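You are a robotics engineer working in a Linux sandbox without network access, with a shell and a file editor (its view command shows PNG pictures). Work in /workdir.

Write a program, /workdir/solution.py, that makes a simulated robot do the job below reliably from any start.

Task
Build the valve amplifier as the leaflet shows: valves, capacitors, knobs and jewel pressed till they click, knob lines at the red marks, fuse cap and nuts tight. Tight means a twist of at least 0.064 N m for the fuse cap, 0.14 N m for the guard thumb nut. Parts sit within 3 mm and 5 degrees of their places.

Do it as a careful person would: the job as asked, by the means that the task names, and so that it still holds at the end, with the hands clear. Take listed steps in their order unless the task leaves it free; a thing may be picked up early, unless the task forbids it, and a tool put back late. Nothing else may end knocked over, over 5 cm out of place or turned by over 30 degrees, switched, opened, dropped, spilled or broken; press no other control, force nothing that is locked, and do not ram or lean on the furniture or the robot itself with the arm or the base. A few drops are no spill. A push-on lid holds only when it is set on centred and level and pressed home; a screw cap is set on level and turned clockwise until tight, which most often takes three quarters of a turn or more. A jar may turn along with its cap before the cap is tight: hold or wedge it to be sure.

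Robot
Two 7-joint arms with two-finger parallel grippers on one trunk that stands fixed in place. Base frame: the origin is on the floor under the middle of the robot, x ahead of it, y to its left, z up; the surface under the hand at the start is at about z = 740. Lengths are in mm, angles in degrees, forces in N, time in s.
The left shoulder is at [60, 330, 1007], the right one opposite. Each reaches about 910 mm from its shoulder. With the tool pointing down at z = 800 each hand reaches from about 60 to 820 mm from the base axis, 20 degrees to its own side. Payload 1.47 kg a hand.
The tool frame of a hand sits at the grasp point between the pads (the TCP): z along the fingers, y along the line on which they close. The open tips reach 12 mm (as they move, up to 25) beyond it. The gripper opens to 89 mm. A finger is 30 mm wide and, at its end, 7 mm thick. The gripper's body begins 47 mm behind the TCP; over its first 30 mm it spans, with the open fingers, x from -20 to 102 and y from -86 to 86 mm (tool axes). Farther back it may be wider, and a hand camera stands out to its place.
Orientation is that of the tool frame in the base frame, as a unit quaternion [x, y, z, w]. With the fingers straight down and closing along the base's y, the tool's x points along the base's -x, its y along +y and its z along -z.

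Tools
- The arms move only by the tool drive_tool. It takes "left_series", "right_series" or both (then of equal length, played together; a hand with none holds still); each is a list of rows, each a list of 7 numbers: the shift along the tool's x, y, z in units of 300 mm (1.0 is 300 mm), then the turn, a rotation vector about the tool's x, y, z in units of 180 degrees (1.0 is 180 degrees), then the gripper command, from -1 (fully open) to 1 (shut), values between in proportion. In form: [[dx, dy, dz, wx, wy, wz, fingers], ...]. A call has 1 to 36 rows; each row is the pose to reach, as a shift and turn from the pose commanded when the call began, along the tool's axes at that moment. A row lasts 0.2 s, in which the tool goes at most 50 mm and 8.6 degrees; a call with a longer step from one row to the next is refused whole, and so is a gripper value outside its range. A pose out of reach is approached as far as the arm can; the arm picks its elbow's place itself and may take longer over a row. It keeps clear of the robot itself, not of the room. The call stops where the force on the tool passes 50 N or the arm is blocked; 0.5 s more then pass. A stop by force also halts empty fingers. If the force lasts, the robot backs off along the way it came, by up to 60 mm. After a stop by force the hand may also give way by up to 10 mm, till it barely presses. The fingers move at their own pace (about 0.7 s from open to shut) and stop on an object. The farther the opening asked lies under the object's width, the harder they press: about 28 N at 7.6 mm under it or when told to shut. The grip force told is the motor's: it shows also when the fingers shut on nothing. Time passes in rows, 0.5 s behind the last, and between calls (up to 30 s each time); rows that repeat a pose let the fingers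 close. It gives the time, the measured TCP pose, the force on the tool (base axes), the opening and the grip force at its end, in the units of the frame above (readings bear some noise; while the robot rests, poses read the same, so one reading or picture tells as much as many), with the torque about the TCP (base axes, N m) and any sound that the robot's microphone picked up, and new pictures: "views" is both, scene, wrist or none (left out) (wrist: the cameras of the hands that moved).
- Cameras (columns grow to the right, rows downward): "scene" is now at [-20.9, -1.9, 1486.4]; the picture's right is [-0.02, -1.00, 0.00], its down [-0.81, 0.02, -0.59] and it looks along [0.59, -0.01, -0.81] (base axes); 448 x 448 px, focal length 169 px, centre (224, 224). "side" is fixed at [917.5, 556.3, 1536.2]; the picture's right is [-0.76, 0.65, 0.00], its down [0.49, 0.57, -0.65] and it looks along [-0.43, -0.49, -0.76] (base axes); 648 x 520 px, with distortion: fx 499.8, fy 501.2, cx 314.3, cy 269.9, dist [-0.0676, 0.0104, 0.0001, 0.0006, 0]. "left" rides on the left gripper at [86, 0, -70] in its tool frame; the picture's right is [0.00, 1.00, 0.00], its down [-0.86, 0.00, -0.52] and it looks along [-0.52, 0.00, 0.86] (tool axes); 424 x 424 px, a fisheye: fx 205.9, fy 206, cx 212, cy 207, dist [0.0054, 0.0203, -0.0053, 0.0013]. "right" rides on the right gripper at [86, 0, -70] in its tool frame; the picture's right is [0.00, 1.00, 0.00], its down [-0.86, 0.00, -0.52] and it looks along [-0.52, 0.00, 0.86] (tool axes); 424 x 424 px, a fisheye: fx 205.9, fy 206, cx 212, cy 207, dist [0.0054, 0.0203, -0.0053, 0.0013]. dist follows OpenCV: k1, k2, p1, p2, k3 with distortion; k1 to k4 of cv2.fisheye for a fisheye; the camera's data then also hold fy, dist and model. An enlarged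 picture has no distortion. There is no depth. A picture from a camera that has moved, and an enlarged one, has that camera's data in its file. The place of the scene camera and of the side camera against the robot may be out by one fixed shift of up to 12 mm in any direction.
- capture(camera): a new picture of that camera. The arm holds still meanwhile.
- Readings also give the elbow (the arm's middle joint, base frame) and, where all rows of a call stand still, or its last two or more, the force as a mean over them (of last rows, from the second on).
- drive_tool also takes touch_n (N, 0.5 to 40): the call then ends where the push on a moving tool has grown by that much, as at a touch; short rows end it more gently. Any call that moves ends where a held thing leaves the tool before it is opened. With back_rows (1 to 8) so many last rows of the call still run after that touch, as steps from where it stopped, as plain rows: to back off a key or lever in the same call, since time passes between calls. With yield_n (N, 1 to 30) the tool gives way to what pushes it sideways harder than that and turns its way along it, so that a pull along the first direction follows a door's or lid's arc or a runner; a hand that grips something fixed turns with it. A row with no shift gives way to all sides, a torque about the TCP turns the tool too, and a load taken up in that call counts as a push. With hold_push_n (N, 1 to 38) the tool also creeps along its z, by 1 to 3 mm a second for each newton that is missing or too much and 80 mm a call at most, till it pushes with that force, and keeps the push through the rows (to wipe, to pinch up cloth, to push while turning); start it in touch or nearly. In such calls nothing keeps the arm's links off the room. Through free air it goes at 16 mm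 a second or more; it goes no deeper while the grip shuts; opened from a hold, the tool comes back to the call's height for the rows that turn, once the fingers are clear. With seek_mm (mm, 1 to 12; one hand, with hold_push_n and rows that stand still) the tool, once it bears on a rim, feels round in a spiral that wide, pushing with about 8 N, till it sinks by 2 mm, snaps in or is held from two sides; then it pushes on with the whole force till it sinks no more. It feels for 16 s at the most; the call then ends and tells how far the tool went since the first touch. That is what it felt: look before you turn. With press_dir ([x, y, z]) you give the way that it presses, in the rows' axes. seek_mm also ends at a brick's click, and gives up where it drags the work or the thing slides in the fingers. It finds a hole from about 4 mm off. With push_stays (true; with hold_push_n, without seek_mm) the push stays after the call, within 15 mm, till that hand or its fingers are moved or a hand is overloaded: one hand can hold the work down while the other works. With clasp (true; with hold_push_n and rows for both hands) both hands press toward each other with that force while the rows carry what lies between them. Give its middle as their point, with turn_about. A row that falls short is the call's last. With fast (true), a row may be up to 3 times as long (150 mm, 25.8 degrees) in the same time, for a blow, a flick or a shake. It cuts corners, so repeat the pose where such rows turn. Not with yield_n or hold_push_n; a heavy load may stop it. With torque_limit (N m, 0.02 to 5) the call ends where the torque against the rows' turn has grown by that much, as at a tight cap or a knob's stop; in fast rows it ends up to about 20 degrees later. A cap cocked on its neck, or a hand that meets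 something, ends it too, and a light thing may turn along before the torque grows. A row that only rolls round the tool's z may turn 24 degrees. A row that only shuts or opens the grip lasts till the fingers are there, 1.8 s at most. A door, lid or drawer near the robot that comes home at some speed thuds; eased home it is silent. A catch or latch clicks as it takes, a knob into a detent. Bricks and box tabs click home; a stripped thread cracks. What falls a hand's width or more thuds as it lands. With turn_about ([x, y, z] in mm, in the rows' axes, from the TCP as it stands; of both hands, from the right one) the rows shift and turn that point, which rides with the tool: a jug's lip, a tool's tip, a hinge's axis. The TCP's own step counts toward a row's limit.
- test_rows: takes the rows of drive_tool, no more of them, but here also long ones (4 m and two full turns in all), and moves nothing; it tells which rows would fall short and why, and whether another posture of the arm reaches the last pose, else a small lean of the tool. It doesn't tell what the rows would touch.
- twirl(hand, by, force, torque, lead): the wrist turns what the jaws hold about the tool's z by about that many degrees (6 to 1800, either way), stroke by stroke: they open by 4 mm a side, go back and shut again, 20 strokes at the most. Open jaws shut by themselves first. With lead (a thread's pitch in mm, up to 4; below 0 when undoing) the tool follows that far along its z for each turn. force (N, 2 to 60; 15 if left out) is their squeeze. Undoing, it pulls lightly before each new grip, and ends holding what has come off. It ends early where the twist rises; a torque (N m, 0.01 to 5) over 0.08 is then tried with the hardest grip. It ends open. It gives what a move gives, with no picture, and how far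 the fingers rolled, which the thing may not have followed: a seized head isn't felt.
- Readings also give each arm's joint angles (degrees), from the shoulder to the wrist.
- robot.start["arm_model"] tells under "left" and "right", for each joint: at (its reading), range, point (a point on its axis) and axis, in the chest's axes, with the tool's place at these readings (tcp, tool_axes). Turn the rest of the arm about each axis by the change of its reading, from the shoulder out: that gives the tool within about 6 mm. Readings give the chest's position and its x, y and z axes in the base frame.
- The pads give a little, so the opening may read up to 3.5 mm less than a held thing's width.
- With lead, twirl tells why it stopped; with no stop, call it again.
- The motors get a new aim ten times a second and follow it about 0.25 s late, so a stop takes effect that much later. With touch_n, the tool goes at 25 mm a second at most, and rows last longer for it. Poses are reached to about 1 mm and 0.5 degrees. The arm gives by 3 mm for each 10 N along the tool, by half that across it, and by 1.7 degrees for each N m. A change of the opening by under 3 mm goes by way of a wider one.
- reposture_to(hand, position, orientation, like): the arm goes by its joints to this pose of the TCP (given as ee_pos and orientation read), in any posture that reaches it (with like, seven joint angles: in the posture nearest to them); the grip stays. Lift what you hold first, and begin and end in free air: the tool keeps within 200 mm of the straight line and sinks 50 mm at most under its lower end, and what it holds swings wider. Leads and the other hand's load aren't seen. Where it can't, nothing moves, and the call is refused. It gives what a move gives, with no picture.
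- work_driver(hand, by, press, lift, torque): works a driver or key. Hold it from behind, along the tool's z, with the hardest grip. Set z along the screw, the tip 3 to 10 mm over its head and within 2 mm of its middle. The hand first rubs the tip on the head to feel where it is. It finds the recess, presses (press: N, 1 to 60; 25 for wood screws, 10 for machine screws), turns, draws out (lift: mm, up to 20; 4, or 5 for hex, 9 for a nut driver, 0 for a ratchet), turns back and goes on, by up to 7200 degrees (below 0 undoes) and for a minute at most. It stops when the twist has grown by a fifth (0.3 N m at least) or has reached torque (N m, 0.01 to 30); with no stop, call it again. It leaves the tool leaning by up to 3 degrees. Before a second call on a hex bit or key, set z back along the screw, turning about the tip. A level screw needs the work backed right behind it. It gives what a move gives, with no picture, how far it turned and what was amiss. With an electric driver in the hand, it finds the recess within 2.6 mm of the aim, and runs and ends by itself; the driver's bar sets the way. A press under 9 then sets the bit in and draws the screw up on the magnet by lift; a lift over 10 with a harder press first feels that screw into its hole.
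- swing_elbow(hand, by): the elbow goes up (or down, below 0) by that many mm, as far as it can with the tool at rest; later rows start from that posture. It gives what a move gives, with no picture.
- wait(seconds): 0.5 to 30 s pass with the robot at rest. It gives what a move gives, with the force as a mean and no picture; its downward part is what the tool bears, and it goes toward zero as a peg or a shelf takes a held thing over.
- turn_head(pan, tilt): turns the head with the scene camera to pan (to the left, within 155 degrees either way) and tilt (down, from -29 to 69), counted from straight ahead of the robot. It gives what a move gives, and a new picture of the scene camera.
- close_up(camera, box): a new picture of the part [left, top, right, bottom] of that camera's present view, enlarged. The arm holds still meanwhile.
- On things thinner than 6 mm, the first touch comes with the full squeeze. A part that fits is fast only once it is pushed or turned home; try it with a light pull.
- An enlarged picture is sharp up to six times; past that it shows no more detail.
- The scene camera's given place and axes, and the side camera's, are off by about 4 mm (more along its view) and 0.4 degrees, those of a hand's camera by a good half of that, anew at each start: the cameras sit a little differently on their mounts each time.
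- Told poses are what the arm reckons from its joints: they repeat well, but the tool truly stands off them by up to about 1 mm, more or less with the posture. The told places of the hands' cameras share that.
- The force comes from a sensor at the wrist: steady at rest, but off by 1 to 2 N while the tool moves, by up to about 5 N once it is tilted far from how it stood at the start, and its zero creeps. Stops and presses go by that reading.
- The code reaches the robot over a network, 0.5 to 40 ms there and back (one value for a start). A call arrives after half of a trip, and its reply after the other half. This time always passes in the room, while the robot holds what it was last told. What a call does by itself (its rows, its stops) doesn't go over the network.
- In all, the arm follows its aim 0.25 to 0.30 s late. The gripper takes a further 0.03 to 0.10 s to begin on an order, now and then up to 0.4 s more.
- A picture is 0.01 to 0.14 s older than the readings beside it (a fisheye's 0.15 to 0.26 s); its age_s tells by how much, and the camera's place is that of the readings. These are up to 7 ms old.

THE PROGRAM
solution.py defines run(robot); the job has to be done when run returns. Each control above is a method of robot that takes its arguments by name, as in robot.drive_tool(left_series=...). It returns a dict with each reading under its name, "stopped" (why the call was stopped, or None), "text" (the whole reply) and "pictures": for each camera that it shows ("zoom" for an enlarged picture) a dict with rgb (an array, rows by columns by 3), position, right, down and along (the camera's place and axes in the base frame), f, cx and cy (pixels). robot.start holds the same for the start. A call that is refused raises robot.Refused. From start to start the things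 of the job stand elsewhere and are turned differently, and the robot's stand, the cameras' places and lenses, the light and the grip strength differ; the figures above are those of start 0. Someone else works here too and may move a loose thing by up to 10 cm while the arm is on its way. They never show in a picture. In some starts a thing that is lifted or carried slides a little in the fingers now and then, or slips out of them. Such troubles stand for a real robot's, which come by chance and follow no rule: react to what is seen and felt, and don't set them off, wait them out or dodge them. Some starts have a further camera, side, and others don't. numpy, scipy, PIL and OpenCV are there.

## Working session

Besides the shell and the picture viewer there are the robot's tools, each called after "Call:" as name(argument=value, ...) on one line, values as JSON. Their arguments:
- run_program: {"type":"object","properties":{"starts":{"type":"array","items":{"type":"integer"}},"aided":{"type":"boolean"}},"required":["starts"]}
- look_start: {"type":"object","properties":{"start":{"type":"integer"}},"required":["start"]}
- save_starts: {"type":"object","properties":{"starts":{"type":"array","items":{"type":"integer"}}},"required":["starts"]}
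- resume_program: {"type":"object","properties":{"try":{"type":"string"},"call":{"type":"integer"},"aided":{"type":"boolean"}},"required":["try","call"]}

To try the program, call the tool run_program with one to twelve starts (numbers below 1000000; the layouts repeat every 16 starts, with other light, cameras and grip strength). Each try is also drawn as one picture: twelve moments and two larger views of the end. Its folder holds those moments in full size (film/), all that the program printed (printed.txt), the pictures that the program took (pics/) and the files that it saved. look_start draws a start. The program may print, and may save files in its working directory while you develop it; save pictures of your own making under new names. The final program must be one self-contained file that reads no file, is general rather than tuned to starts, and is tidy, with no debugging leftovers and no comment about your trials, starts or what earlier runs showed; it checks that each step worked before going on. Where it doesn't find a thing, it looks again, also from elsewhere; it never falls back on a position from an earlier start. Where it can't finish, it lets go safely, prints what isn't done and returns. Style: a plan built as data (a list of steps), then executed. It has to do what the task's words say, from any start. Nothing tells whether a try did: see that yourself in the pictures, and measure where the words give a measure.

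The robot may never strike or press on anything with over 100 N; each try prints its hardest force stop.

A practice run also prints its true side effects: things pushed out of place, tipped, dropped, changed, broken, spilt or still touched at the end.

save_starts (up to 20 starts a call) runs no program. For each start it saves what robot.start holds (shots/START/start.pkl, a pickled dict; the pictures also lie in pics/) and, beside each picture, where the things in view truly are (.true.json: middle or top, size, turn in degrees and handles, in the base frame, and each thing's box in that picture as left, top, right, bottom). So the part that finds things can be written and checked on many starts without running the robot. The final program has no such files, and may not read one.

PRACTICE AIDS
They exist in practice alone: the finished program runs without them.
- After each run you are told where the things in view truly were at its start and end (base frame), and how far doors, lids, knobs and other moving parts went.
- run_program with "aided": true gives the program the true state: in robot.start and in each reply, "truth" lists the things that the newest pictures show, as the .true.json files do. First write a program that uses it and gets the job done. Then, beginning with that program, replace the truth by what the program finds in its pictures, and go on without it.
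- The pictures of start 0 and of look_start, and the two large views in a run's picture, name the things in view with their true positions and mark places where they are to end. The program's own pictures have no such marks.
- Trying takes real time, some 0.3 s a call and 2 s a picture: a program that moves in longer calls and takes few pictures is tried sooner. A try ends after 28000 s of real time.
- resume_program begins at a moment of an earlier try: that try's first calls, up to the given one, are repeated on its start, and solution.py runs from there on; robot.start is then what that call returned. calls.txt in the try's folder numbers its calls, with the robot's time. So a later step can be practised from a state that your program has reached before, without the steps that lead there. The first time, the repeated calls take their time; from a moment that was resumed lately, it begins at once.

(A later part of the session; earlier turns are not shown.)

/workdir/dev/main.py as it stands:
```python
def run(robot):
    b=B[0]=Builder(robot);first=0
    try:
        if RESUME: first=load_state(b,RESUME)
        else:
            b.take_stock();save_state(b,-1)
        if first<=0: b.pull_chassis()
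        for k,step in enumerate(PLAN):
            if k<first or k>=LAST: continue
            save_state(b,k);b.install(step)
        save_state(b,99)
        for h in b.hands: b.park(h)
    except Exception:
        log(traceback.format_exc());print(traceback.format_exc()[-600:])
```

```bash
cd /workdir; wc -l src/*.py dev/*.py; cat dv.sh; cat src/a_geometry.py src/b_hand.py
```

```text
    96 src/a_geometry.py
   166 src/b_hand.py
    58 src/c_view.py
   188 src/d_shapes.py
   118 src/e_things.py
   119 src/f_search.py
   151 src/g_bench.py
   166 src/h_grasp.py
   332 src/i_work.py
    81 dev/ba.py
    32 dev/debug.py
    26 dev/e1.py
    28 dev/e2.py
    29 dev/e3.py
    30 dev/e4.py
    24 dev/e5.py
    11 dev/e6.py
    25 dev/e7.py
    32 dev/e8.py
    41 dev/e9.py
   111 dev/lib0.py
     6 dev/load.py
    14 dev/main.py
    34 dev/meas.py
    21 dev/meas2.py
    43 dev/meas3.py
    31 dev/off.py
    19 dev/t1.py
    12 dev/t2.py
    12 dev/t3.py
    22 dev/t4.py
    18 dev/t5.py
    22 dev/t6.py
  2118 total
#!/bin/bash
# dev build: ./dv.sh [state.pkl] [last]
cd /workdir; (cat src/[a-i]_*.py dev/debug.py; echo "RESUME='$1'; LAST=${2:-99}"; cat ${3:-dev/main.py}) > solution.py; python3 -m py_compile solution.py
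"""Builds the valve amplifier of the leaflet, part by part.

Lengths are in mm, angles in degrees, forces in N. Poses are 4 x 4 matrices in the base frame.
A part's own frame has its origin in the middle of its foot and z along its axis.
"""
import re
from dataclasses import dataclass
from functools import cache
from itertools import product

import cv2
import numpy as np
from scipy.linalg import block_diag
from scipy.spatial.transform import Rotation

TABLE = 740.0
UP = np.array([0.0, 0.0, 1.0])


class Trouble(Exception):
    """A step did not work."""


# ---------------------------------------------------------------- geometry

def wrap(angle):
    return (angle + 180.0) % 360.0 - 180.0


def unit(v):
    v = np.asarray(v, float)
    return v / np.maximum(np.linalg.norm(v, axis=-1, keepdims=True), 1e-9)


def span(a, b):
    """The distance between points as seen from above."""
    return np.linalg.norm(np.subtract(a, b)[..., :2], axis=-1)


def bearing(v):
    return np.degrees(np.arctan2(v[1], v[0]))


def heading(angle):
    a = np.radians(angle)
    return np.stack([np.cos(a), np.sin(a), np.zeros_like(a, float)], -1)


def shift(x=0.0, y=0.0, z=0.0):
    pose = np.eye(4)
    pose[:3, 3] = x, y, z
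    return pose


def turn(x=0.0, y=0.0, z=0.0):
    """The turn by this rotation vector."""
    pose = np.eye(4)
    pose[:3, :3] = cv2.Rodrigues(np.radians([x, y, z]))[0]
    return pose


def turn_of(pose):
    return Rotation.from_matrix(pose[:3, :3]).as_rotvec(degrees=True)


def inverse(pose):
    return np.linalg.inv(pose)


def apply(pose, points):
    return np.asarray(points, float) @ pose[:3, :3].T + pose[:3, 3]


def standing(x, y, z, yaw=0.0):
    return shift(x, y, z) @ turn(z=yaw)


def yaw_of(pose):
    """The bearing of a pose's x axis, also when it leans about its y axis."""
    y = pose[:3, 1]
    return bearing(np.cross(y, UP if pose[2, 2] > 0 else -UP))


def tilt_of(pose):
    return np.degrees(np.arccos(np.clip(pose[2, 2], -1, 1)))


def corners(box):
    return np.array(list(product(box[0:2], box[2:4], box[4:6])), float)


def downward(place, yaw, lean=0.0):
    """A tool pose with the camera toward yaw and the fingers leant that way from straight down."""
    return shift(*place) @ turn(z=yaw) @ turn(x=180) @ turn(y=lean)


# ---------------------------------------------------------------- hands

OPEN = 89.0
CLEAR = TABLE + 190
CAMERA_MOUNT = shift(86, 0, -70) @ turn(y=-31.15) @ turn(z=90)
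FISHEYE_F, FISHEYE_CENTRE, FISHEYE_K = 205.9, (212.0, 207.0), (0.0054, 0.0203, -0.0053, 0.0013)


def tip_reach(width):
    """How far the finger tips stand beyond the TCP at this opening."""
    return np.sqrt(55.0 ** 2 - (width / 2 - 9) ** 2) - 29.9


def gripper_boxes(width):
    """Fingers, knuckles, body and camera as boxes (x0, x1, y0, y1, z0, z1) in the tool frame."""
    tip, inner = tip_reach(width), width / 2
    finger = [(16, inner, inner + 7, tip - 10, tip), (16, inner, inner + 14, tip - 46, tip - 10),
              (14, inner, inner + 25, tip - 56, tip - 46), (10, inner, inner + 40, tip - 66, tip - 56),
              (8, inner, min(inner + 51, 86), tip - 95, tip - 66)]
    boxes = [(-x, x, *sorted((s * y0, s * y1)), z0, z1) for x, y0, y1, z0, z1 in finger for s in (-1, 1)]
    return boxes + [(-23, 23, -52, 52, -80, -47), (-37, 37, -52, 52, -153, -80), (-60, -30, -22, 22, -120, -84),
                    (74, 110, -13, 13, -100, -66), (37, 80, -6, 6, -130, -90), (-45, 45, -45, 45, -200, -153)]


@cache
def gripper_corners(width):
    return np.concatenate([corners(box) for box in gripper_boxes(width)])


def camera_at(eye, yaw, lean):
    """The tool pose that puts the camera here."""
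    pose = downward((0, 0, 0), yaw, lean)
    return shift(*(eye - apply(pose, CAMERA_MOUNT[:3, 3]))) @ pose


class Hand:
    """One arm with its gripper and camera. load is the part it holds, and grip that part's pose in the tool frame."""

    def __init__(self, robot, readings, side):
        self.robot, self.readings, self.side = robot, readings, side
        self.sign = 1 if side == 'left' else -1
        self.shoulder = np.array(robot.start['arm_model'][side]['point'][0]) + robot.start['chest position']
        self.camera = CAMERA_MOUNT.copy()
        self.opening = OPEN
        self.load = self.grip = None
        self.sounds = []

    def read(self, name):
        return np.array(self.readings[f'{self.side}_{name}'], float)

    @property
    def pose(self):
        pose = shift(*self.read('ee_pos'))
        pose[:3, :3] = Rotation.from_quat(self.read('orientation')).as_matrix()
        return pose

    @property
    def width(self):
        return float(self.read('grip_width'))

    @property
    def force(self):
        return self.read('contact_force')

    @property
    def clicked(self):
        """Whether a part has clicked home, and not come off again, since the sounds were cleared."""
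        heard = [word for line in self.sounds for word in re.findall('snap|pop', line)]
        return heard[-1:] == ['snap']

    @property
    def held(self):
        """The pose of the load."""
        return self.pose @ self.grip

    def call(self, control, **arguments):
        reply = getattr(self.robot, control)(**arguments)
        self.readings.update(reply)
        self.sounds += [line for line in reply['text'].splitlines() if line.startswith('heard')]
        log_call(self, control, arguments, reply)
        return reply

    def wrist(self, pose):
        """Where the wrist's centre lies at this tool pose."""
        axis = pose[:3, 2]
        flange = pose[:3, 3] - 247 * axis
        out = flange - self.shoulder
        return flange - 76 * unit(out - axis * (out @ axis))

    def spare_reach(self, pose):
        return 648.5 - np.linalg.norm(self.wrist(pose) - self.shoulder)

    def roll(self, pose):
        """About what the last joint reads at this tool pose, counted counterclockwise from above."""
        axis = pose[:3, 2]
        out = pose[:3, 3] - 247 * axis - self.wrist(pose)
        return np.degrees(np.arctan2(-np.cross(out, pose[:3, 0]) @ axis, out @ pose[:3, 0]))

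    def drive(self, steps, **options):
        """Plays poses given in the tool's frame. Tells why it stopped, if it did."""
        fingers = float(1 - 2 * np.clip(self.opening, 0, OPEN) / OPEN)
        rows = [[*(step[:3, 3] / 300).tolist(), *(turn_of(step) / 180).tolist(), fingers] for step in steps]
        return self.call('drive_tool', **{self.side + '_series': rows}, **options)['stopped']

    def move(self, goal, step=40.0, rest=0, **options):
        """Goes along a straight line. Tells why it stopped, if it did."""
        way = inverse(self.pose) @ goal
        count = int(max(np.linalg.norm(way[:3, 3]) / step, np.linalg.norm(turn_of(way)) / 7.5)) + 1
        count = min(count, 36 - rest)
        steps = [shift(*way[:3, 3] * k / count) @ turn(*turn_of(way) * k / count) for k in range(1, count + 1)]
        return self.drive(steps + [way] * rest, **options)

    def go(self, goal, step=40.0, rest=0, **options):
        """Goes along a straight line through free air."""
        if self.move(goal, step, rest, **options) and np.linalg.norm((goal - self.pose)[:3, 3]) > 3:
            raise Trouble(f'the {self.side} hand was stopped on its way')

    def nudge(self, way, step=10.0, rest=0, **options):
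        """Shifts the tool's aim by this much in the base frame, also while the tool bears on something."""
        return self.move(shift(*way) @ self.pose, step, rest, **options)

    def set_opening(self, opening):
        self.opening = opening
        self.drive([np.eye(4)] * 2)

    def above(self, pose):
        """This pose, lifted over all that stands on the table and drawn in till the arm reaches it."""
        lowest = apply(pose, gripper_corners(20))[:, 2].min()
        if self.load:
            lowest = min(lowest, apply(pose @ self.grip, self.load.kind.shape.surface())[:, 2].min())
        pose = shift(z=max(CLEAR - lowest, 0)) @ pose
        inward = heading(bearing(self.shoulder - pose[:3, 3]))
        poses = [shift(*inward * k) @ pose for k in range(0, 300, 3)]
        return next((near for near in poses if self.spare_reach(near) > 8), pose)

    def rise(self):
        goal = self.above(self.pose)
        if goal[2, 3] > self.pose[2, 3] + 8:
            self.move(goal)

    def travel(self, goal):
        """Goes to the place above a pose, by way of the height where nothing is in the way."""
        goal = self.above(goal)
        self.rise()
        way = inverse(self.pose) @ goal
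        near = np.linalg.norm(way[:3, 3]) < 120 and np.linalg.norm(turn_of(way)) < 35
        if not near or abs(self.roll(goal) - self.roll(self.pose)) > 90:
            swing = -self.sign * bearing(self.wrist(goal) - self.shoulder)
            self.call('reposture_to', hand=self.side, position=goal[:3, 3].tolist(),
                      orientation=Rotation.from_matrix(goal[:3, :3]).as_quat().tolist(),
                      like=[float(swing), 0, 0, 100, 0, 90, float(self.sign * self.roll(goal))])
        self.go(goal, rest=1)

    def picture(self, middle, radius):
        """An enlarged picture of the ball of this radius round a point."""
        pose = self.pose
        ray = apply(inverse(pose @ self.camera), middle)
        off_axis = np.arccos(ray[2] / np.linalg.norm(ray))
        bent = off_axis * (1 + sum(k * off_axis ** (2 * n + 2) for n, k in enumerate(FISHEYE_K)))
        half = np.clip(FISHEYE_F * np.arctan(radius / np.linalg.norm(ray)), 35, 150)
        centre = np.clip(FISHEYE_CENTRE + FISHEYE_F * bent * unit(ray[:2]), half, 424 - half)
        reply = self.robot.close_up(camera=self.side, box=[round(v) for v in (*(centre - half), *(centre + half))])
        log_picture(self, reply, pose)
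        return View(self, reply['pictures']['zoom'], pose, self.width)
```

```bash
cd /workdir; grep -v '^   #' runs/015_start0/log.txt | cut -c1-200 | tail -n +251 | awk '!/^twist/ || NR%4==0 || $3>0.045' | head -150
```

```text
seated [ 0.08 -0.56  0.41] [ 0.13 -0.13  0.19] []
after [ 0.12 -0.29  1.43] tilt 0.2 support 0.45 TRUTH [  0.05 -12.59 136.  ] foot 134.0 tilt 0 yaw -0
STATE 15 call 714 wall 1071
STEP thumb nut (-112, -12, 138) 891.3
confirm thumb nut [-0.02  0.64  0.  ] support 0.75 [452.18 351.23 740.06]
transfer left True 4.2 lean 0 [386.93 -92.2  878.  ]
confirm thumb nut [-0.02 -0.28  0.02] support 0.78 [452.16 350.95 740.08]
chassis [ 1.29 -0.5  -0.  ] -0.14 support 0.77
load [-0.45 -0.04 -0.06] [-0.   -0.01  0.  ] support 0.73 marks 0
chassis [-0.27 -0.46  0.  ] 0.01 support 0.62
aligned [-0.49  0.53 -0.16] [ 0.24 -0.01 -0.26]
   sink 152.8 [0. 0. 0.]
   sink 151.5 [ 0.   0.1 -0.1]
   sink 149.4 [-0.2 -0.1 -0.1]
   sink 148.3 [0.2 0.1 0.1]
   sink 148.3 [0.2 0.1 0.1]
   sink 144.5 [ 0.2 -0.2  0.3]
   sink 144.5 [-0.3  0.7  2.5]
   sink 144.4 [-1.4  1.9  6. ]
entered [ 0.44 -0.09  6.44]
room 60 60
twist 30 0.0 144.4 [-1.4  1.9  6.4]
twist 70 0.0 141.2 [0.4 0.7 0.4]
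twist 110 -0.01 141.1 [-0.3  0.3  0.7]
twist 150 -0.02 141.0 [-0.1  0.2  0.8]
twist 190 -0.02 141.4 [0.2 0.3 0.5]
twist 230 0.0 141.3 [-0.3  0.1  0.4]
twist 270 -0.02 141.1 [-0.2  0.4  0.5]
twist 310 0.01 141.5 [-2.6  1.5  1.2]
twist 350 0.01 141.3 [-2.9  1.5  1. ]
twist 390 -0.01 141.1 [-0.2  0.1  0.8]
twist 430 -0.03 141.2 [0.2 0.7 0.5]
twist 470 -0.02 141.4 [0.4 0.4 0.7]
twist 510 -0.01 141.3 [-0.6  0.6  0.6]
twist 550 -0.03 141.1 [-0.2  0.7  0.7]
twist 590 -0.02 140.9 [0.2 0.  0.6]
twist 630 -0.03 140.8 [ 0.2  0.1 -2.5]
twist 670 -0.02 141.4 [0.1 0.5 0.7]
twist 710 -0.02 141.2 [0.4 0.3 0.8]
twist 750 -0.04 141.1 [0.3 0.6 0.6]
twist 790 -0.03 141.0 [0.1 0.7 1.1]
twist 830 -0.01 140.8 [0.2 0.3 0.8]
twist 870 0.0 140.8 [ 0.3 -0.2 -2.2]
twist 910 -0.01 141.0 [0.3 0.9 0.6]
twist 950 -0.01 140.9 [0.3 0.7 0.4]
twist 990 -0.02 140.8 [-0.1  0.3  0.7]
twist 1030 0.0 141.3 [-2.2  2.4  1.5]
twist 1070 -0.02 141.2 [0.2 1.1 0.8]
twist 1110 -0.03 141.1 [0.3 1.  0.8]
twist 1150 -0.04 141.4 [-0.1  0.4  0.7]
twist 1190 -0.03 141.2 [0.1 0.5 0.6]
twist 1230 -0.03 141.1 [0.2 0.8 0.6]
twist 1270 0.0 141.2 [-2.7  1.8  1.3]
twist 1310 -0.01 141.2 [-2.4  1.4  1.3]
twist 1350 -0.04 141.1 [-0.1  1.4  1. ]
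twist 1390 -0.02 141.5 [0.2 1.2 0.9]
twist 1430 -0.03 141.5 [0.1 1.1 0.9]
twist 1470 -0.01 141.4 [0.4 0.5 0.9]
twist 1510 -0.04 141.6 [-0.1  0.2  0.9]
twist 1550 -0.03 141.4 [0.2 0.7 0.7]
twist 1590 -0.02 141.3 [0.5 0.4 0.9]
seated [-0.58  0.24  3.64] [ 0.29  0.09 59.81] []
after [-0.08  0.16  1.46] tilt 0.2 support 0.75 TRUTH [-112.72  -11.67  146.  ] foot 139.0 tilt 0 yaw 18
STATE 16 call 946 wall 1576
STEP thumb nut (112, -12, 138) 1207.6
confirm thumb nut [0.09 0.17 0.  ] support 0.71 [530.38 361.85 746.01]
transfer left True 5.0 lean 0 [583.53  15.98 878.  ]
confirm thumb nut [ 0.12 -0.06 -0.  ] support 0.81 [530.5  361.8  746.01]
chassis [-0.67  0.55 -0.  ] 0.14 support 0.83
load [-0.43 -0.04  0.01] [-0.    0.09 -0.  ] support 0.74 marks 0
chassis [ 0.47 -0.38 -0.  ] 0.01 support 0.76
aligned [0.16 0.17 0.51] [ 0.16 -0.04  0.02]
   sink 153.5 [0. 0. 0.]
   sink 151.6 [ 0.  -0.1  0.2]
   sink 150.1 [-0.2 -0.1  0.4]
   sink 148.9 [ 0.  -0.2  0.3]
   sink 147.0 [-0.3  0.1  0.2]
   sink 147.0 [-0.3  0.1  0.2]
   sink 144.3 [-0.1  0.1  0.5]
   sink 144.3 [-2.9  1.3  2.6]
   sink 144.3 [-2.2  1.3  4.6]
entered [ 0.16 -0.01  6.3 ]
room 60 60
twist 30 0.03 144.2 [-1.5  1.7  5.5]
twist 70 0.01 140.9 [-0.7  3.2  0.7]
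twist 110 0.0 140.8 [0.2 0.7 1. ]
twist 150 0.04 140.7 [-2.6  1.2  1.7]
twist 190 0.04 141.0 [-1.1  3.3  1.1]
twist 230 0.01 140.9 [0.2 0.5 1. ]
twist 270 0.0 140.7 [0.1 0.9 1. ]
twist 310 0.03 141.2 [-0.3  3.3  1.1]
twist 350 0.0 141.1 [0.5 0.3 1.1]
twist 390 0.01 141.1 [0.2 0.7 1. ]
twist 430 0.03 141.0 [-1.2  2.4  1. ]
twist 470 0.01 140.9 [0.2 0.  0.9]
twist 510 0.0 140.8 [0.2 0.3 1.3]
twist 550 0.03 140.7 [-0.7  3.   1.7]
twist 590 0.01 140.6 [0.3 0.1 1.1]
twist 630 0.0 140.6 [0.2 0.5 1. ]
twist 670 0.01 141.0 [0.4 0.8 1. ]
twist 710 0.01 140.9 [0.4 0.3 1.2]
twist 750 0.0 140.7 [-0.1  0.6  1.1]
twist 790 0.04 140.7 [-2.8  1.7  1.5]
twist 830 0.03 140.6 [-2.9  1.7  1.5]
twist 870 0.03 140.5 [-3.3  1.4  1.4]
twist 910 0.04 141.0 [-0.5  3.3  1.2]
twist 950 0.01 140.8 [0.4 0.3 1. ]
twist 990 0.01 140.7 [0.2 0.6 1. ]
twist 1030 0.0 141.2 [0.3 0.6 1. ]
twist 1070 0.01 141.1 [0.4 0.4 1.1]
twist 1110 0.0 141.0 [ 0.3 -0.1  1.1]
twist 1150 0.02 141.1 [0.3 1.  1.1]
twist 1190 0.0 140.9 [0.2 0.1 0.9]
twist 1230 0.01 140.8 [-0.1  0.2  1.2]
twist 1270 0.01 140.9 [-1.   2.6  1.2]
twist 1310 0.0 140.7 [0.3 0.5 0.8]
twist 1350 -0.01 140.6 [0.4 0.5 0.8]
twist 1390 0.03 141.2 [-0.8  2.7  1.2]
twist 1430 -0.01 141.1 [0.4 0.6 1.3]
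twist 1470 0.0 141.0 [0.3 0.7 1. ]
twist 1510 0.02 141.2 [-2.7  2.2  1.4]
twist 1550 0.03 141.1 [-3.3  2.7  1.5]
twist 1590 0.0 141.0 [0.1 0.4 1.1]
seated [-0.57 -0.27  3.1 ] [-0.34 -0.22 59.61] []
after [0.04 0.01 1.55] tilt 0.2 support 0.78 TRUTH [111.62 -12.26 146.  ] foot 139.0 tilt 0 yaw 105
STATE 99 call 1179 wall 2393
```

```bash
cd /workdir; cat src/c_view.py src/d_shapes.py src/e_things.py
```

```text
# ---------------------------------------------------------------- pictures

BRIGHT, DARK = (0.33, 0.34, 0.33), (-0.5, -0.35, -0.15)
BLUE, YELLOW, RED = (-0.7, 0.0, 0.7), (0.6, 0.4, -1.0), (1.0, -0.7, -0.3)


def sample(image, pixels):
    if not pixels.size:
        return np.zeros(pixels.shape[:-1] + image.shape[2:])
    flat = pixels.reshape(-1, pixels.shape[-2], 2).astype(np.float32)
    found = cv2.remap(image, flat, None, cv2.INTER_LINEAR, borderMode=cv2.BORDER_REPLICATE)
    return found.reshape(pixels.shape[:-1] + image.shape[2:])


class View:
    """An enlarged picture of a hand's camera. Colours are logarithms, so that shade only adds a constant."""

    def __init__(self, hand, picture, tool, width):
        axes = np.array([picture['right'], picture['down'], picture['along']]).T
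        self.hand, self.tool = hand, tool.copy()
        self.tool[:3, :3] = Rotation.from_matrix(axes @ CAMERA_MOUNT[:3, :3].T).as_matrix()
        self.f, self.centre = picture['f'], np.array([picture['cx'], picture['cy']]) - 0.5
        self.colours = cv2.GaussianBlur(np.log(picture['rgb'].astype(np.float32) + 10), (0, 0), 0.8)
        self.clear = np.pad(np.ones(np.subtract(self.colours.shape[:2], 4), np.float32), 2)
        self.tones = {}
        for box in gripper_boxes(width)[:6]:
            self.hide(apply(self.tool, corners(box)))

    @property
    def camera(self):
        return self.tool @ self.hand.camera

    def project(self, points):
        camera = self.camera
        rays = (points - camera[:3, 3]) @ camera[:3, :3]
        return self.centre + self.f * rays[..., :2] / np.maximum(rays[..., 2:], 1.0)

    def hide(self, points):
        """Leaves out the part of the picture that a convex thing covers."""
        pixels = np.clip(self.project(points), -5000, 5000).astype(np.int32)
        cv2.fillConvexPoly(self.clear, cv2.convexHull(pixels), 0.0)

    def shows(self, pixels):
        return sample(self.clear, pixels) > 0.99

    def toned(self, tone):
        if tone not in self.tones:
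            self.tones[tone] = self.colours @ np.float32(tone)
        return self.tones[tone]


def slopes(image, blur, shade=0.0):
    """The direction in which the image falls off, of nearly unit length at clear edges, less this share of shade."""
    smooth = cv2.GaussianBlur(image, (0, 0), blur) - shade * cv2.GaussianBlur(image, (0, 0), 2 * blur)
    fall = -np.dstack([cv2.Sobel(smooth, -1, 1, 0), cv2.Sobel(smooth, -1, 0, 1)]) / 8
    return fall / np.sqrt((fall ** 2).sum(2, keepdims=True) + (0.03 / blur) ** 2)


# ---------------------------------------------------------------- shapes

def edge(points, along, outward, sign, shown=UP, hidden=0.0):
    """Rows of: point, direction, outward, a face that must be in sight, one that must not, and a sign.

    The sign is 1 where the shape's tone is stronger inside the edge, -1 where it is weaker, 0 if unknown.
    """
    return np.stack(np.broadcast_arrays(points, along, outward, shown, hidden, float(sign)), 1)


def ring(x, y, z, radius, sign, count=20, arc=(0, 360)):
    outward = heading(np.linspace(*arc, count, endpoint=False))
    return edge((x, y, z) + radius * outward, np.cross(UP, outward), outward, sign)


def stroke(start, end, outward, sign, count=10, **faces):
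    points = np.linspace(start, end, count + 2)[1:-1]
    return edge(points, unit(np.subtract(end, start)), unit(outward), sign, **faces)


def polygon(points, z, sign, count):
    """The sides of a level polygon whose corners run counterclockwise."""
    points = np.array([(*point, z) for point in points], float)
    return np.concatenate([stroke(a, b, np.cross(b - a, UP), sign, count)
                           for a, b in zip(points, np.roll(points, -1, 0))])


def rectangle(x, y, z, half_x, half_y, sign, count):
    return polygon([(x - half_x, y - half_y), (x + half_x, y - half_y), (x + half_x, y + half_y),
                    (x - half_x, y + half_y)], z, sign, count)


def block(size, count):
    """The outline of a box that stands on the origin."""
    half, found = np.array(size) / 2, []
    for shown, hidden in product(np.concatenate([np.eye(3), -np.eye(3)]), repeat=2):
        along = np.cross(shown, hidden)
        if along.any():
            middle = (shown + hidden + UP) * half
            found.append(stroke(middle - along * half, middle + along * half, shown + hidden, 1,
                                int(count * abs(along @ half) / half.max()), shown=shown, hidden=hidden))
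    return np.concatenate(found)


def box_points(size, step=6):
    """Points on the faces of a box that stands on the origin."""
    half = np.array(size) / 2
    points = np.array(list(product(*(np.linspace(-h, h, int(2 * h / step) + 2) for h in half))))
    return points[(abs(points) == half).any(1)] + half * UP


def cylinder_points(radius, height):
    around = radius * heading(np.arange(0, 360, 20))
    return np.concatenate([around + z * UP for z in np.linspace(0, height, int(height / 6) + 2)] + [[height * UP]])


@dataclass(eq=False)
class Flat:
    """A shape with fixed edges."""
    tone: tuple
    size: tuple
    lines: np.ndarray

    def edges(self, eye):
        return self.lines

    def surface(self):
        return box_points(self.size)


@dataclass(eq=False)
class Round:
    """Cylinders (radius, from, to) on top of each other, with rings (radius, sign) on the top or else a dome."""
    tone: tuple
    sections: tuple
    rings: tuple = ()
    dome: bool = False
    sign: int = 1

    @property
    def size(self):
        return 2 * self.sections[0][0], 2 * self.sections[0][0], self.sections[-1][2] + self.dome * self.sections[-1][0]

    def surface(self):
        return cylinder_points(self.size[0] / 2, self.size[2])

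    def edges(self, eye):
        (foot, low, _), (head, _, top) = self.sections[0], self.sections[-1]
        around = heading(np.arange(0, 360, 12))
        along = np.cross(UP, around)
        found = [ring(0, 0, top, radius, sign) for radius, sign in self.rings]
        for radius, start, end in self.sections:
            grazing = np.degrees(np.arccos(radius / max(np.hypot(*eye[:2]), radius)))
            for outward in heading(bearing(eye) + np.array([-grazing, grazing])) if grazing > 30 else ():
                found.append(stroke(radius * outward + start * UP, radius * outward + end * UP, outward, self.sign,
                                    int((end - start) / 6) + 3, shown=unit(eye - end * UP)))
            if end < top:
                found.append(edge(radius * around + end * UP, along, UP, self.sign, around - 0.3 * unit(eye)))
        for radius, z, face in ((foot, low, -UP), (head, top, UP))[:2 - self.dome]:
            for shown, hidden in ((face, around), (around, face)):
                found.append(edge(radius * around + z * UP, along, around + face, self.sign, shown, hidden))
        if self.dome:
            sight, sine = unit(eye - top * UP), head / np.linalg.norm(eye - top * UP)
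            across = unit(np.cross(sight, UP + 1e-3))
            normals = sine * sight + np.sqrt(1 - sine ** 2) * around @ [across, np.cross(sight, across), sight]
            normals = normals[normals[:, 2] > 0]
            found.append(edge(top * UP + head * normals, unit(np.cross(sight, normals)), normals, self.sign, sight))
        return np.concatenate(found)


def edges_seen(shape, pose, view):
    """Points of a shape's edges that face the camera, the way across each as seen from there, and their signs."""
    eye = apply(inverse(pose), view.camera[:3, 3])
    points, along, outward, shown, hidden, signs = shape.edges(eye).transpose(1, 0, 2)
    sight = eye - points
    across = unit(np.cross(sight, along))
    across *= np.sign((across * outward).sum(1, keepdims=True))
    keep = ((shown * sight).sum(1) > 0) & ((hidden * sight).sum(1) <= 0)
    return apply(pose, points[keep]), across[keep] @ pose[:3, :3].T, signs[keep, 0]


def match_edges(shape, pose, view, window):
    """For each edge point in the picture: where it is, the way across, how far off the edge is, and how clear."""
    points, across, signs = edges_seen(shape, pose, view)
    keep = view.shows(view.project(points))
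    points, across, signs = points[keep], across[keep], signs[keep]
    if not len(points):
        return points, across, signs, signs, signs
    pixel = np.linalg.norm(points - view.camera[:3, 3], axis=1) / view.f
    step = np.maximum(window / 12, pixel / 4)
    stops = np.arange(-16, 17)
    profile = sample(view.toned(shape.tone), view.project(points[:, None] + (step[:, None] * stops)[..., None]
                                                          * across[:, None]))
    drop = profile[:, :-4] - profile[:, 4:]
    drop = np.where(signs[:, None] == 0, abs(drop), drop * signs[:, None])
    rows, peak = np.arange(len(drop)), 1 + (drop * (1 - 0.5 * (stops[2:-2] / 14) ** 2))[:, 1:-1].argmax(1)
    before, at, after = (drop[rows, peak + k] for k in (-1, 0, 1))
    fine = np.clip((before - after) / np.minimum(2 * (before - 2 * at + after), -1e-6), -1, 1)
    clear = np.clip(at / np.minimum(4 * step / pixel, 3) / 0.03 - 0.2, 0, 1) * (abs(peak - 14) < 13)
    return points, across, (peak - 14 + fine) * step, clear, pixel


def fit(shape, pose, views, spread, windows, frame=np.eye(4), hands=()):
    """Moves a pose till the shape's edges lie on those in the pictures.

    spread tells how far it may shift and turn along the frame's axes. The cameras of these hands are corrected too.
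    """
    pivot = apply(pose, UP * shape.size[2] / 2)
    jitter = 6 + 6 * len(hands)
    spread = np.array([*spread, *(3, 3, 3, 0.3, 0.3, 0.3) * len(hands), *(0.3,) * 3 * len(views)]) + 1e-4
    axes = block_diag(frame[:3, :3], frame[:3, :3], np.eye(len(spread) - 6))
    stiffness = axes / spread ** 2 @ axes.T
    state, first, mounts = np.zeros(len(spread)), pose, [hand.camera for hand in hands]
    for window in windows:
        rows, offsets, weights = [np.zeros((0, len(state)))], [[]], [[]]
        for n, view in enumerate(views):
            own = slice(jitter + 3 * n, jitter + 3 * n + 3)
            points, across, offset, clear, pixel = match_edges(shape, shift(*state[own]) @ pose, view, window)
            row = np.zeros((len(points), len(state)))
            row[:, :3] = row[:, own] = across
            row[:, 3:6] = np.radians(np.cross(points - pivot - state[:3], across))
            if view.hand in hands:
                camera, k = view.camera, 6 + 6 * hands.index(view.hand)
                row[:, k:k + 3] = -across @ camera[:3, :3]
                row[:, k + 3:k + 6] = -np.radians(np.cross(points - camera[:3, 3], across)) @ camera[:3, :3]
            rows.append(row)
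            offsets.append(offset)
            weights.append(clear / np.maximum(window / 2, pixel) ** 2)
        rows, offsets, weights = map(np.concatenate, (rows, offsets, weights))
        change = np.zeros(len(state))
        for _ in range(5):
            trust = weights / (1 + 6 * weights * (offsets - rows @ change) ** 2)
            change = np.linalg.solve(rows.T @ (rows * trust[:, None]) + stiffness,
                                     rows.T @ (trust * offsets) - stiffness @ state)
        state += change
        pose = shift(*(pivot + state[:3])) @ turn(*state[3:6]) @ shift(*-pivot) @ first
        for k, (hand, mount) in enumerate(zip(hands, mounts), 1):
            hand.camera = mount @ shift(*state[6 * k:6 * k + 3]) @ turn(*state[6 * k + 3:6 * k + 6])
    return pose


def support(shape, pose, views):
    """The share of a shape's edges that the pictures bear out."""
    found = [match_edges(shape, pose, view, 2.0)[2:] for view in views]
    offset, clear, pixel = (np.concatenate(column) for column in zip(*found))
    return float((clear * np.exp(-(offset / (0.6 + 0.5 * pixel)) ** 2)).sum() / (len(clear) + 10))


# ---------------------------------------------------------------- the amplifier and its parts

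DECK = 49.0
TRAY_FLOOR, TRAY_RIM, PLATE_RAILS = 6.0, 13.0, 15.0


def chassis_lines():
    lines = [rectangle(0, 60, 93.6, 32.4, 25.4, 0, 10), ring(100, -70, 68.6, 7, -1, 12),
             ring(100, -70, 69, 3.9, -1, 8), ring(-100, -70, 55.4, 3.85, 1, 8)]
    for s in (-1, 1):
        lines += [ring(78 * s, 60, 58.5, 14.1, -1), ring(78 * s, 60, 59.2, 5.7, 0, 10),
                  ring(112 * s, -12, 150.7, 2, 0, 8), ring(35 * s, -70, 62.3, 2.25, 0, 8),
                  polygon([(35 * s - 3.5, -49), (35 * s, -55.5), (35 * s + 3.5, -49)], 50, -1, 4),
                  stroke((129.8 * s, -90, DECK), (129.8 * s, 90, DECK), (s, 0, 0), 1, 30),
                  stroke((-125, 94.9 * s, 48.6), (125, 94.9 * s, 48.6), (0, s, 0), 0, 20)]
        for x, outer, inner in ((22, 17.35, 14.5), (64, 13.85, 11.0)):
            lines += [ring(x * s, -12, 58, outer, 1, 20, (-70, 250)), ring(x * s, -12, 58, inner, -1, 20, (-70, 250))]
    return np.concatenate(lines)


def plate_lines():
    slots = [rectangle(x, 0, 4, 3, 16, 1, 3) for x in np.linspace(-75, 75, 8)]
    return np.concatenate([block((254, 54, 4), 30), ring(-112, 0, 4, 3.8, 1, 12), ring(112, 0, 4, 3.8, 1, 12), *slots])


def stripe(start, end, width, shown):
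    """The two long edges of a mark that lies in a part's plane y = 0."""
    return np.concatenate([stroke(np.add(start, side * width / 2), np.add(end, side * width / 2), side, 1, 5,
                                  shown=shown) for side in np.array([(0, 1, 0), (0, -1, 0)])])


def valve_key(radius):
    return (Flat(YELLOW, (0, 0, 0), stripe((radius + 0.5, 0, 5), (radius + 4, 0, 5), 2.6, (1, 0, 0.15))),
            Flat(BRIGHT, (0, 0, 0), stripe((radius, 0, 9), (radius, 0, 19), 2, (1, 0, -0.1))))


def chassis_points():
    stubs = [(s * x, y, radius, top) for s in (-1, 1) for x, y, radius, top in (
        (78, 60, 14, 59), (22, -12, 17.5, 58), (64, -12, 14, 58), (35, -70, 3, 62.4), (112, -12, 3, 150.7))]
    stubs += [(100, -70, 7, 69), (-100, -70, 4, 55.4)]
    return np.concatenate([box_points((280, 190, DECK + 1), 8), apply(shift(0, 60, DECK), box_points((66, 52, 45))),
                           *(cylinder_points(radius, top - DECK) + (x, y, DECK) for x, y, radius, top in stubs)])


@dataclass(eq=False)
class Kind:
    """A kind of part: how high above its foot the finger tips take it, its marks (toward its x axis), its plug."""
    name: str
    shape: object
    tips: float
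    marks: tuple = ()
    plug: object = None

    @property
    def round(self):
        return isinstance(self.shape, Round)

    @property
    def rolls(self):
        """Whether it may be found on its side."""
        return self.round and self.shape.size[2] > 1.5 * self.shape.size[0]


CHASSIS = Flat(BRIGHT, (280, 190, DECK), chassis_lines())
CHASSIS_POINTS = chassis_points()
TRAYS = [Flat(BLUE, (x, y, TRAY_RIM), block((x, y, TRAY_RIM), 40)) for x, y in ((280, 240), (230, 230))]

CAPACITOR = Kind('capacitor', Round(BLUE, ((12.4, 9.2, 55),), ((9.1, -1),)), 15,
                 plug=Round(BRIGHT, ((4.5, 0, 8),), sign=0))
COVER = Kind('transformer cover', Flat(RED, (72, 58, 50), block((71.4, 57.4, 49.6), 12)), 22)
LARGE_VALVE = Kind('large valve', Round(DARK, ((14, 0.2, 19.3), (13.5, 19.3, 58.3)), dome=True), 22, valve_key(14))
SMALL_VALVE = Kind('small valve', Round(DARK, ((10.5, 0.2, 19.3), (10, 19.3, 44.8)), dome=True), 21, valve_key(10.5))
FUSE = Kind('fuse', Round(BRIGHT, ((3, 0, 32),), ((3, 1),), sign=0), 22)
FUSE_CAP = Kind('fuse cap', Round(DARK, ((10.5, 0.6, 21.9),)), 8)
JEWEL = Kind('jewel', Round(RED, ((8, 0.6, 13.7),)), 5)
KNOB = Kind('knob', Round(DARK, ((13, 0.6, 17.8),)), 6,
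            (Flat(BRIGHT, (0, 0, 0), stripe((2, 0, 18), (12, 0, 18), 1.6, UP)),))
SLEEVE = Kind('sleeve', Round(BRIGHT, ((8, 0.4, 84.9),), ((7.8, 1), (3.6, -1)), sign=0), 50)
PLATE = Kind('guard plate', Flat(DARK, (254, 54, 4), plate_lines()), -3)
NUT = Kind('thumb nut', Round(YELLOW, ((9.9, 5, 14),), ((3.4, -1),)), 5)
KINDS = [PLATE, COVER, CAPACITOR, KNOB, FUSE_CAP, JEWEL, NUT, SLEEVE, LARGE_VALVE, SMALL_VALVE, FUSE]


@dataclass
class Step:
    """One part to fit. seat is where its foot ends in the chassis' frame, entry how far over that it meets its seat.

    facings are the bearings allowed to its x axis. It is pressed till it clicks, or turned till it takes a twist (N m).
    """
    kind: Kind
    seat: tuple
    entry: float
    facings: tuple = tuple(range(0, 360, 15))
    click: bool = False
    twist: float = 0.0


PLAN = [
    Step(CAPACITOR, (-78, 60, 50), 9, click=True),
    Step(CAPACITOR, (78, 60, 50), 9, click=True),
    Step(COVER, (0, 60, DECK), 45, (0, 180)),
    Step(SMALL_VALVE, (-64, -12, DECK), 9, (-90,), click=True),
    Step(LARGE_VALVE, (-22, -12, DECK), 9, (-90,), click=True),
    Step(LARGE_VALVE, (22, -12, DECK), 9, (-90,), click=True),
    Step(SMALL_VALVE, (64, -12, DECK), 9, (-90,), click=True),
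    Step(FUSE, (100, -70, DECK), 20),
    Step(FUSE_CAP, (100, -70, 66), 15, twist=0.1),
    Step(JEWEL, (-100, -70, DECK), 6.5, click=True),
    Step(KNOB, (-35, -70, 52), 10.5, (90,), click=True),
    Step(KNOB, (35, -70, 52), 10.5, (90,), click=True),
    Step(SLEEVE, (-112, -12, DECK), 102),
    Step(SLEEVE, (112, -12, DECK), 102),
    Step(PLATE, (0, -12, 134), 17, (0, 180)),
    Step(NUT, (-112, -12, 138), 13, twist=0.22),
    Step(NUT, (112, -12, 138), 13, twist=0.22),
]
```

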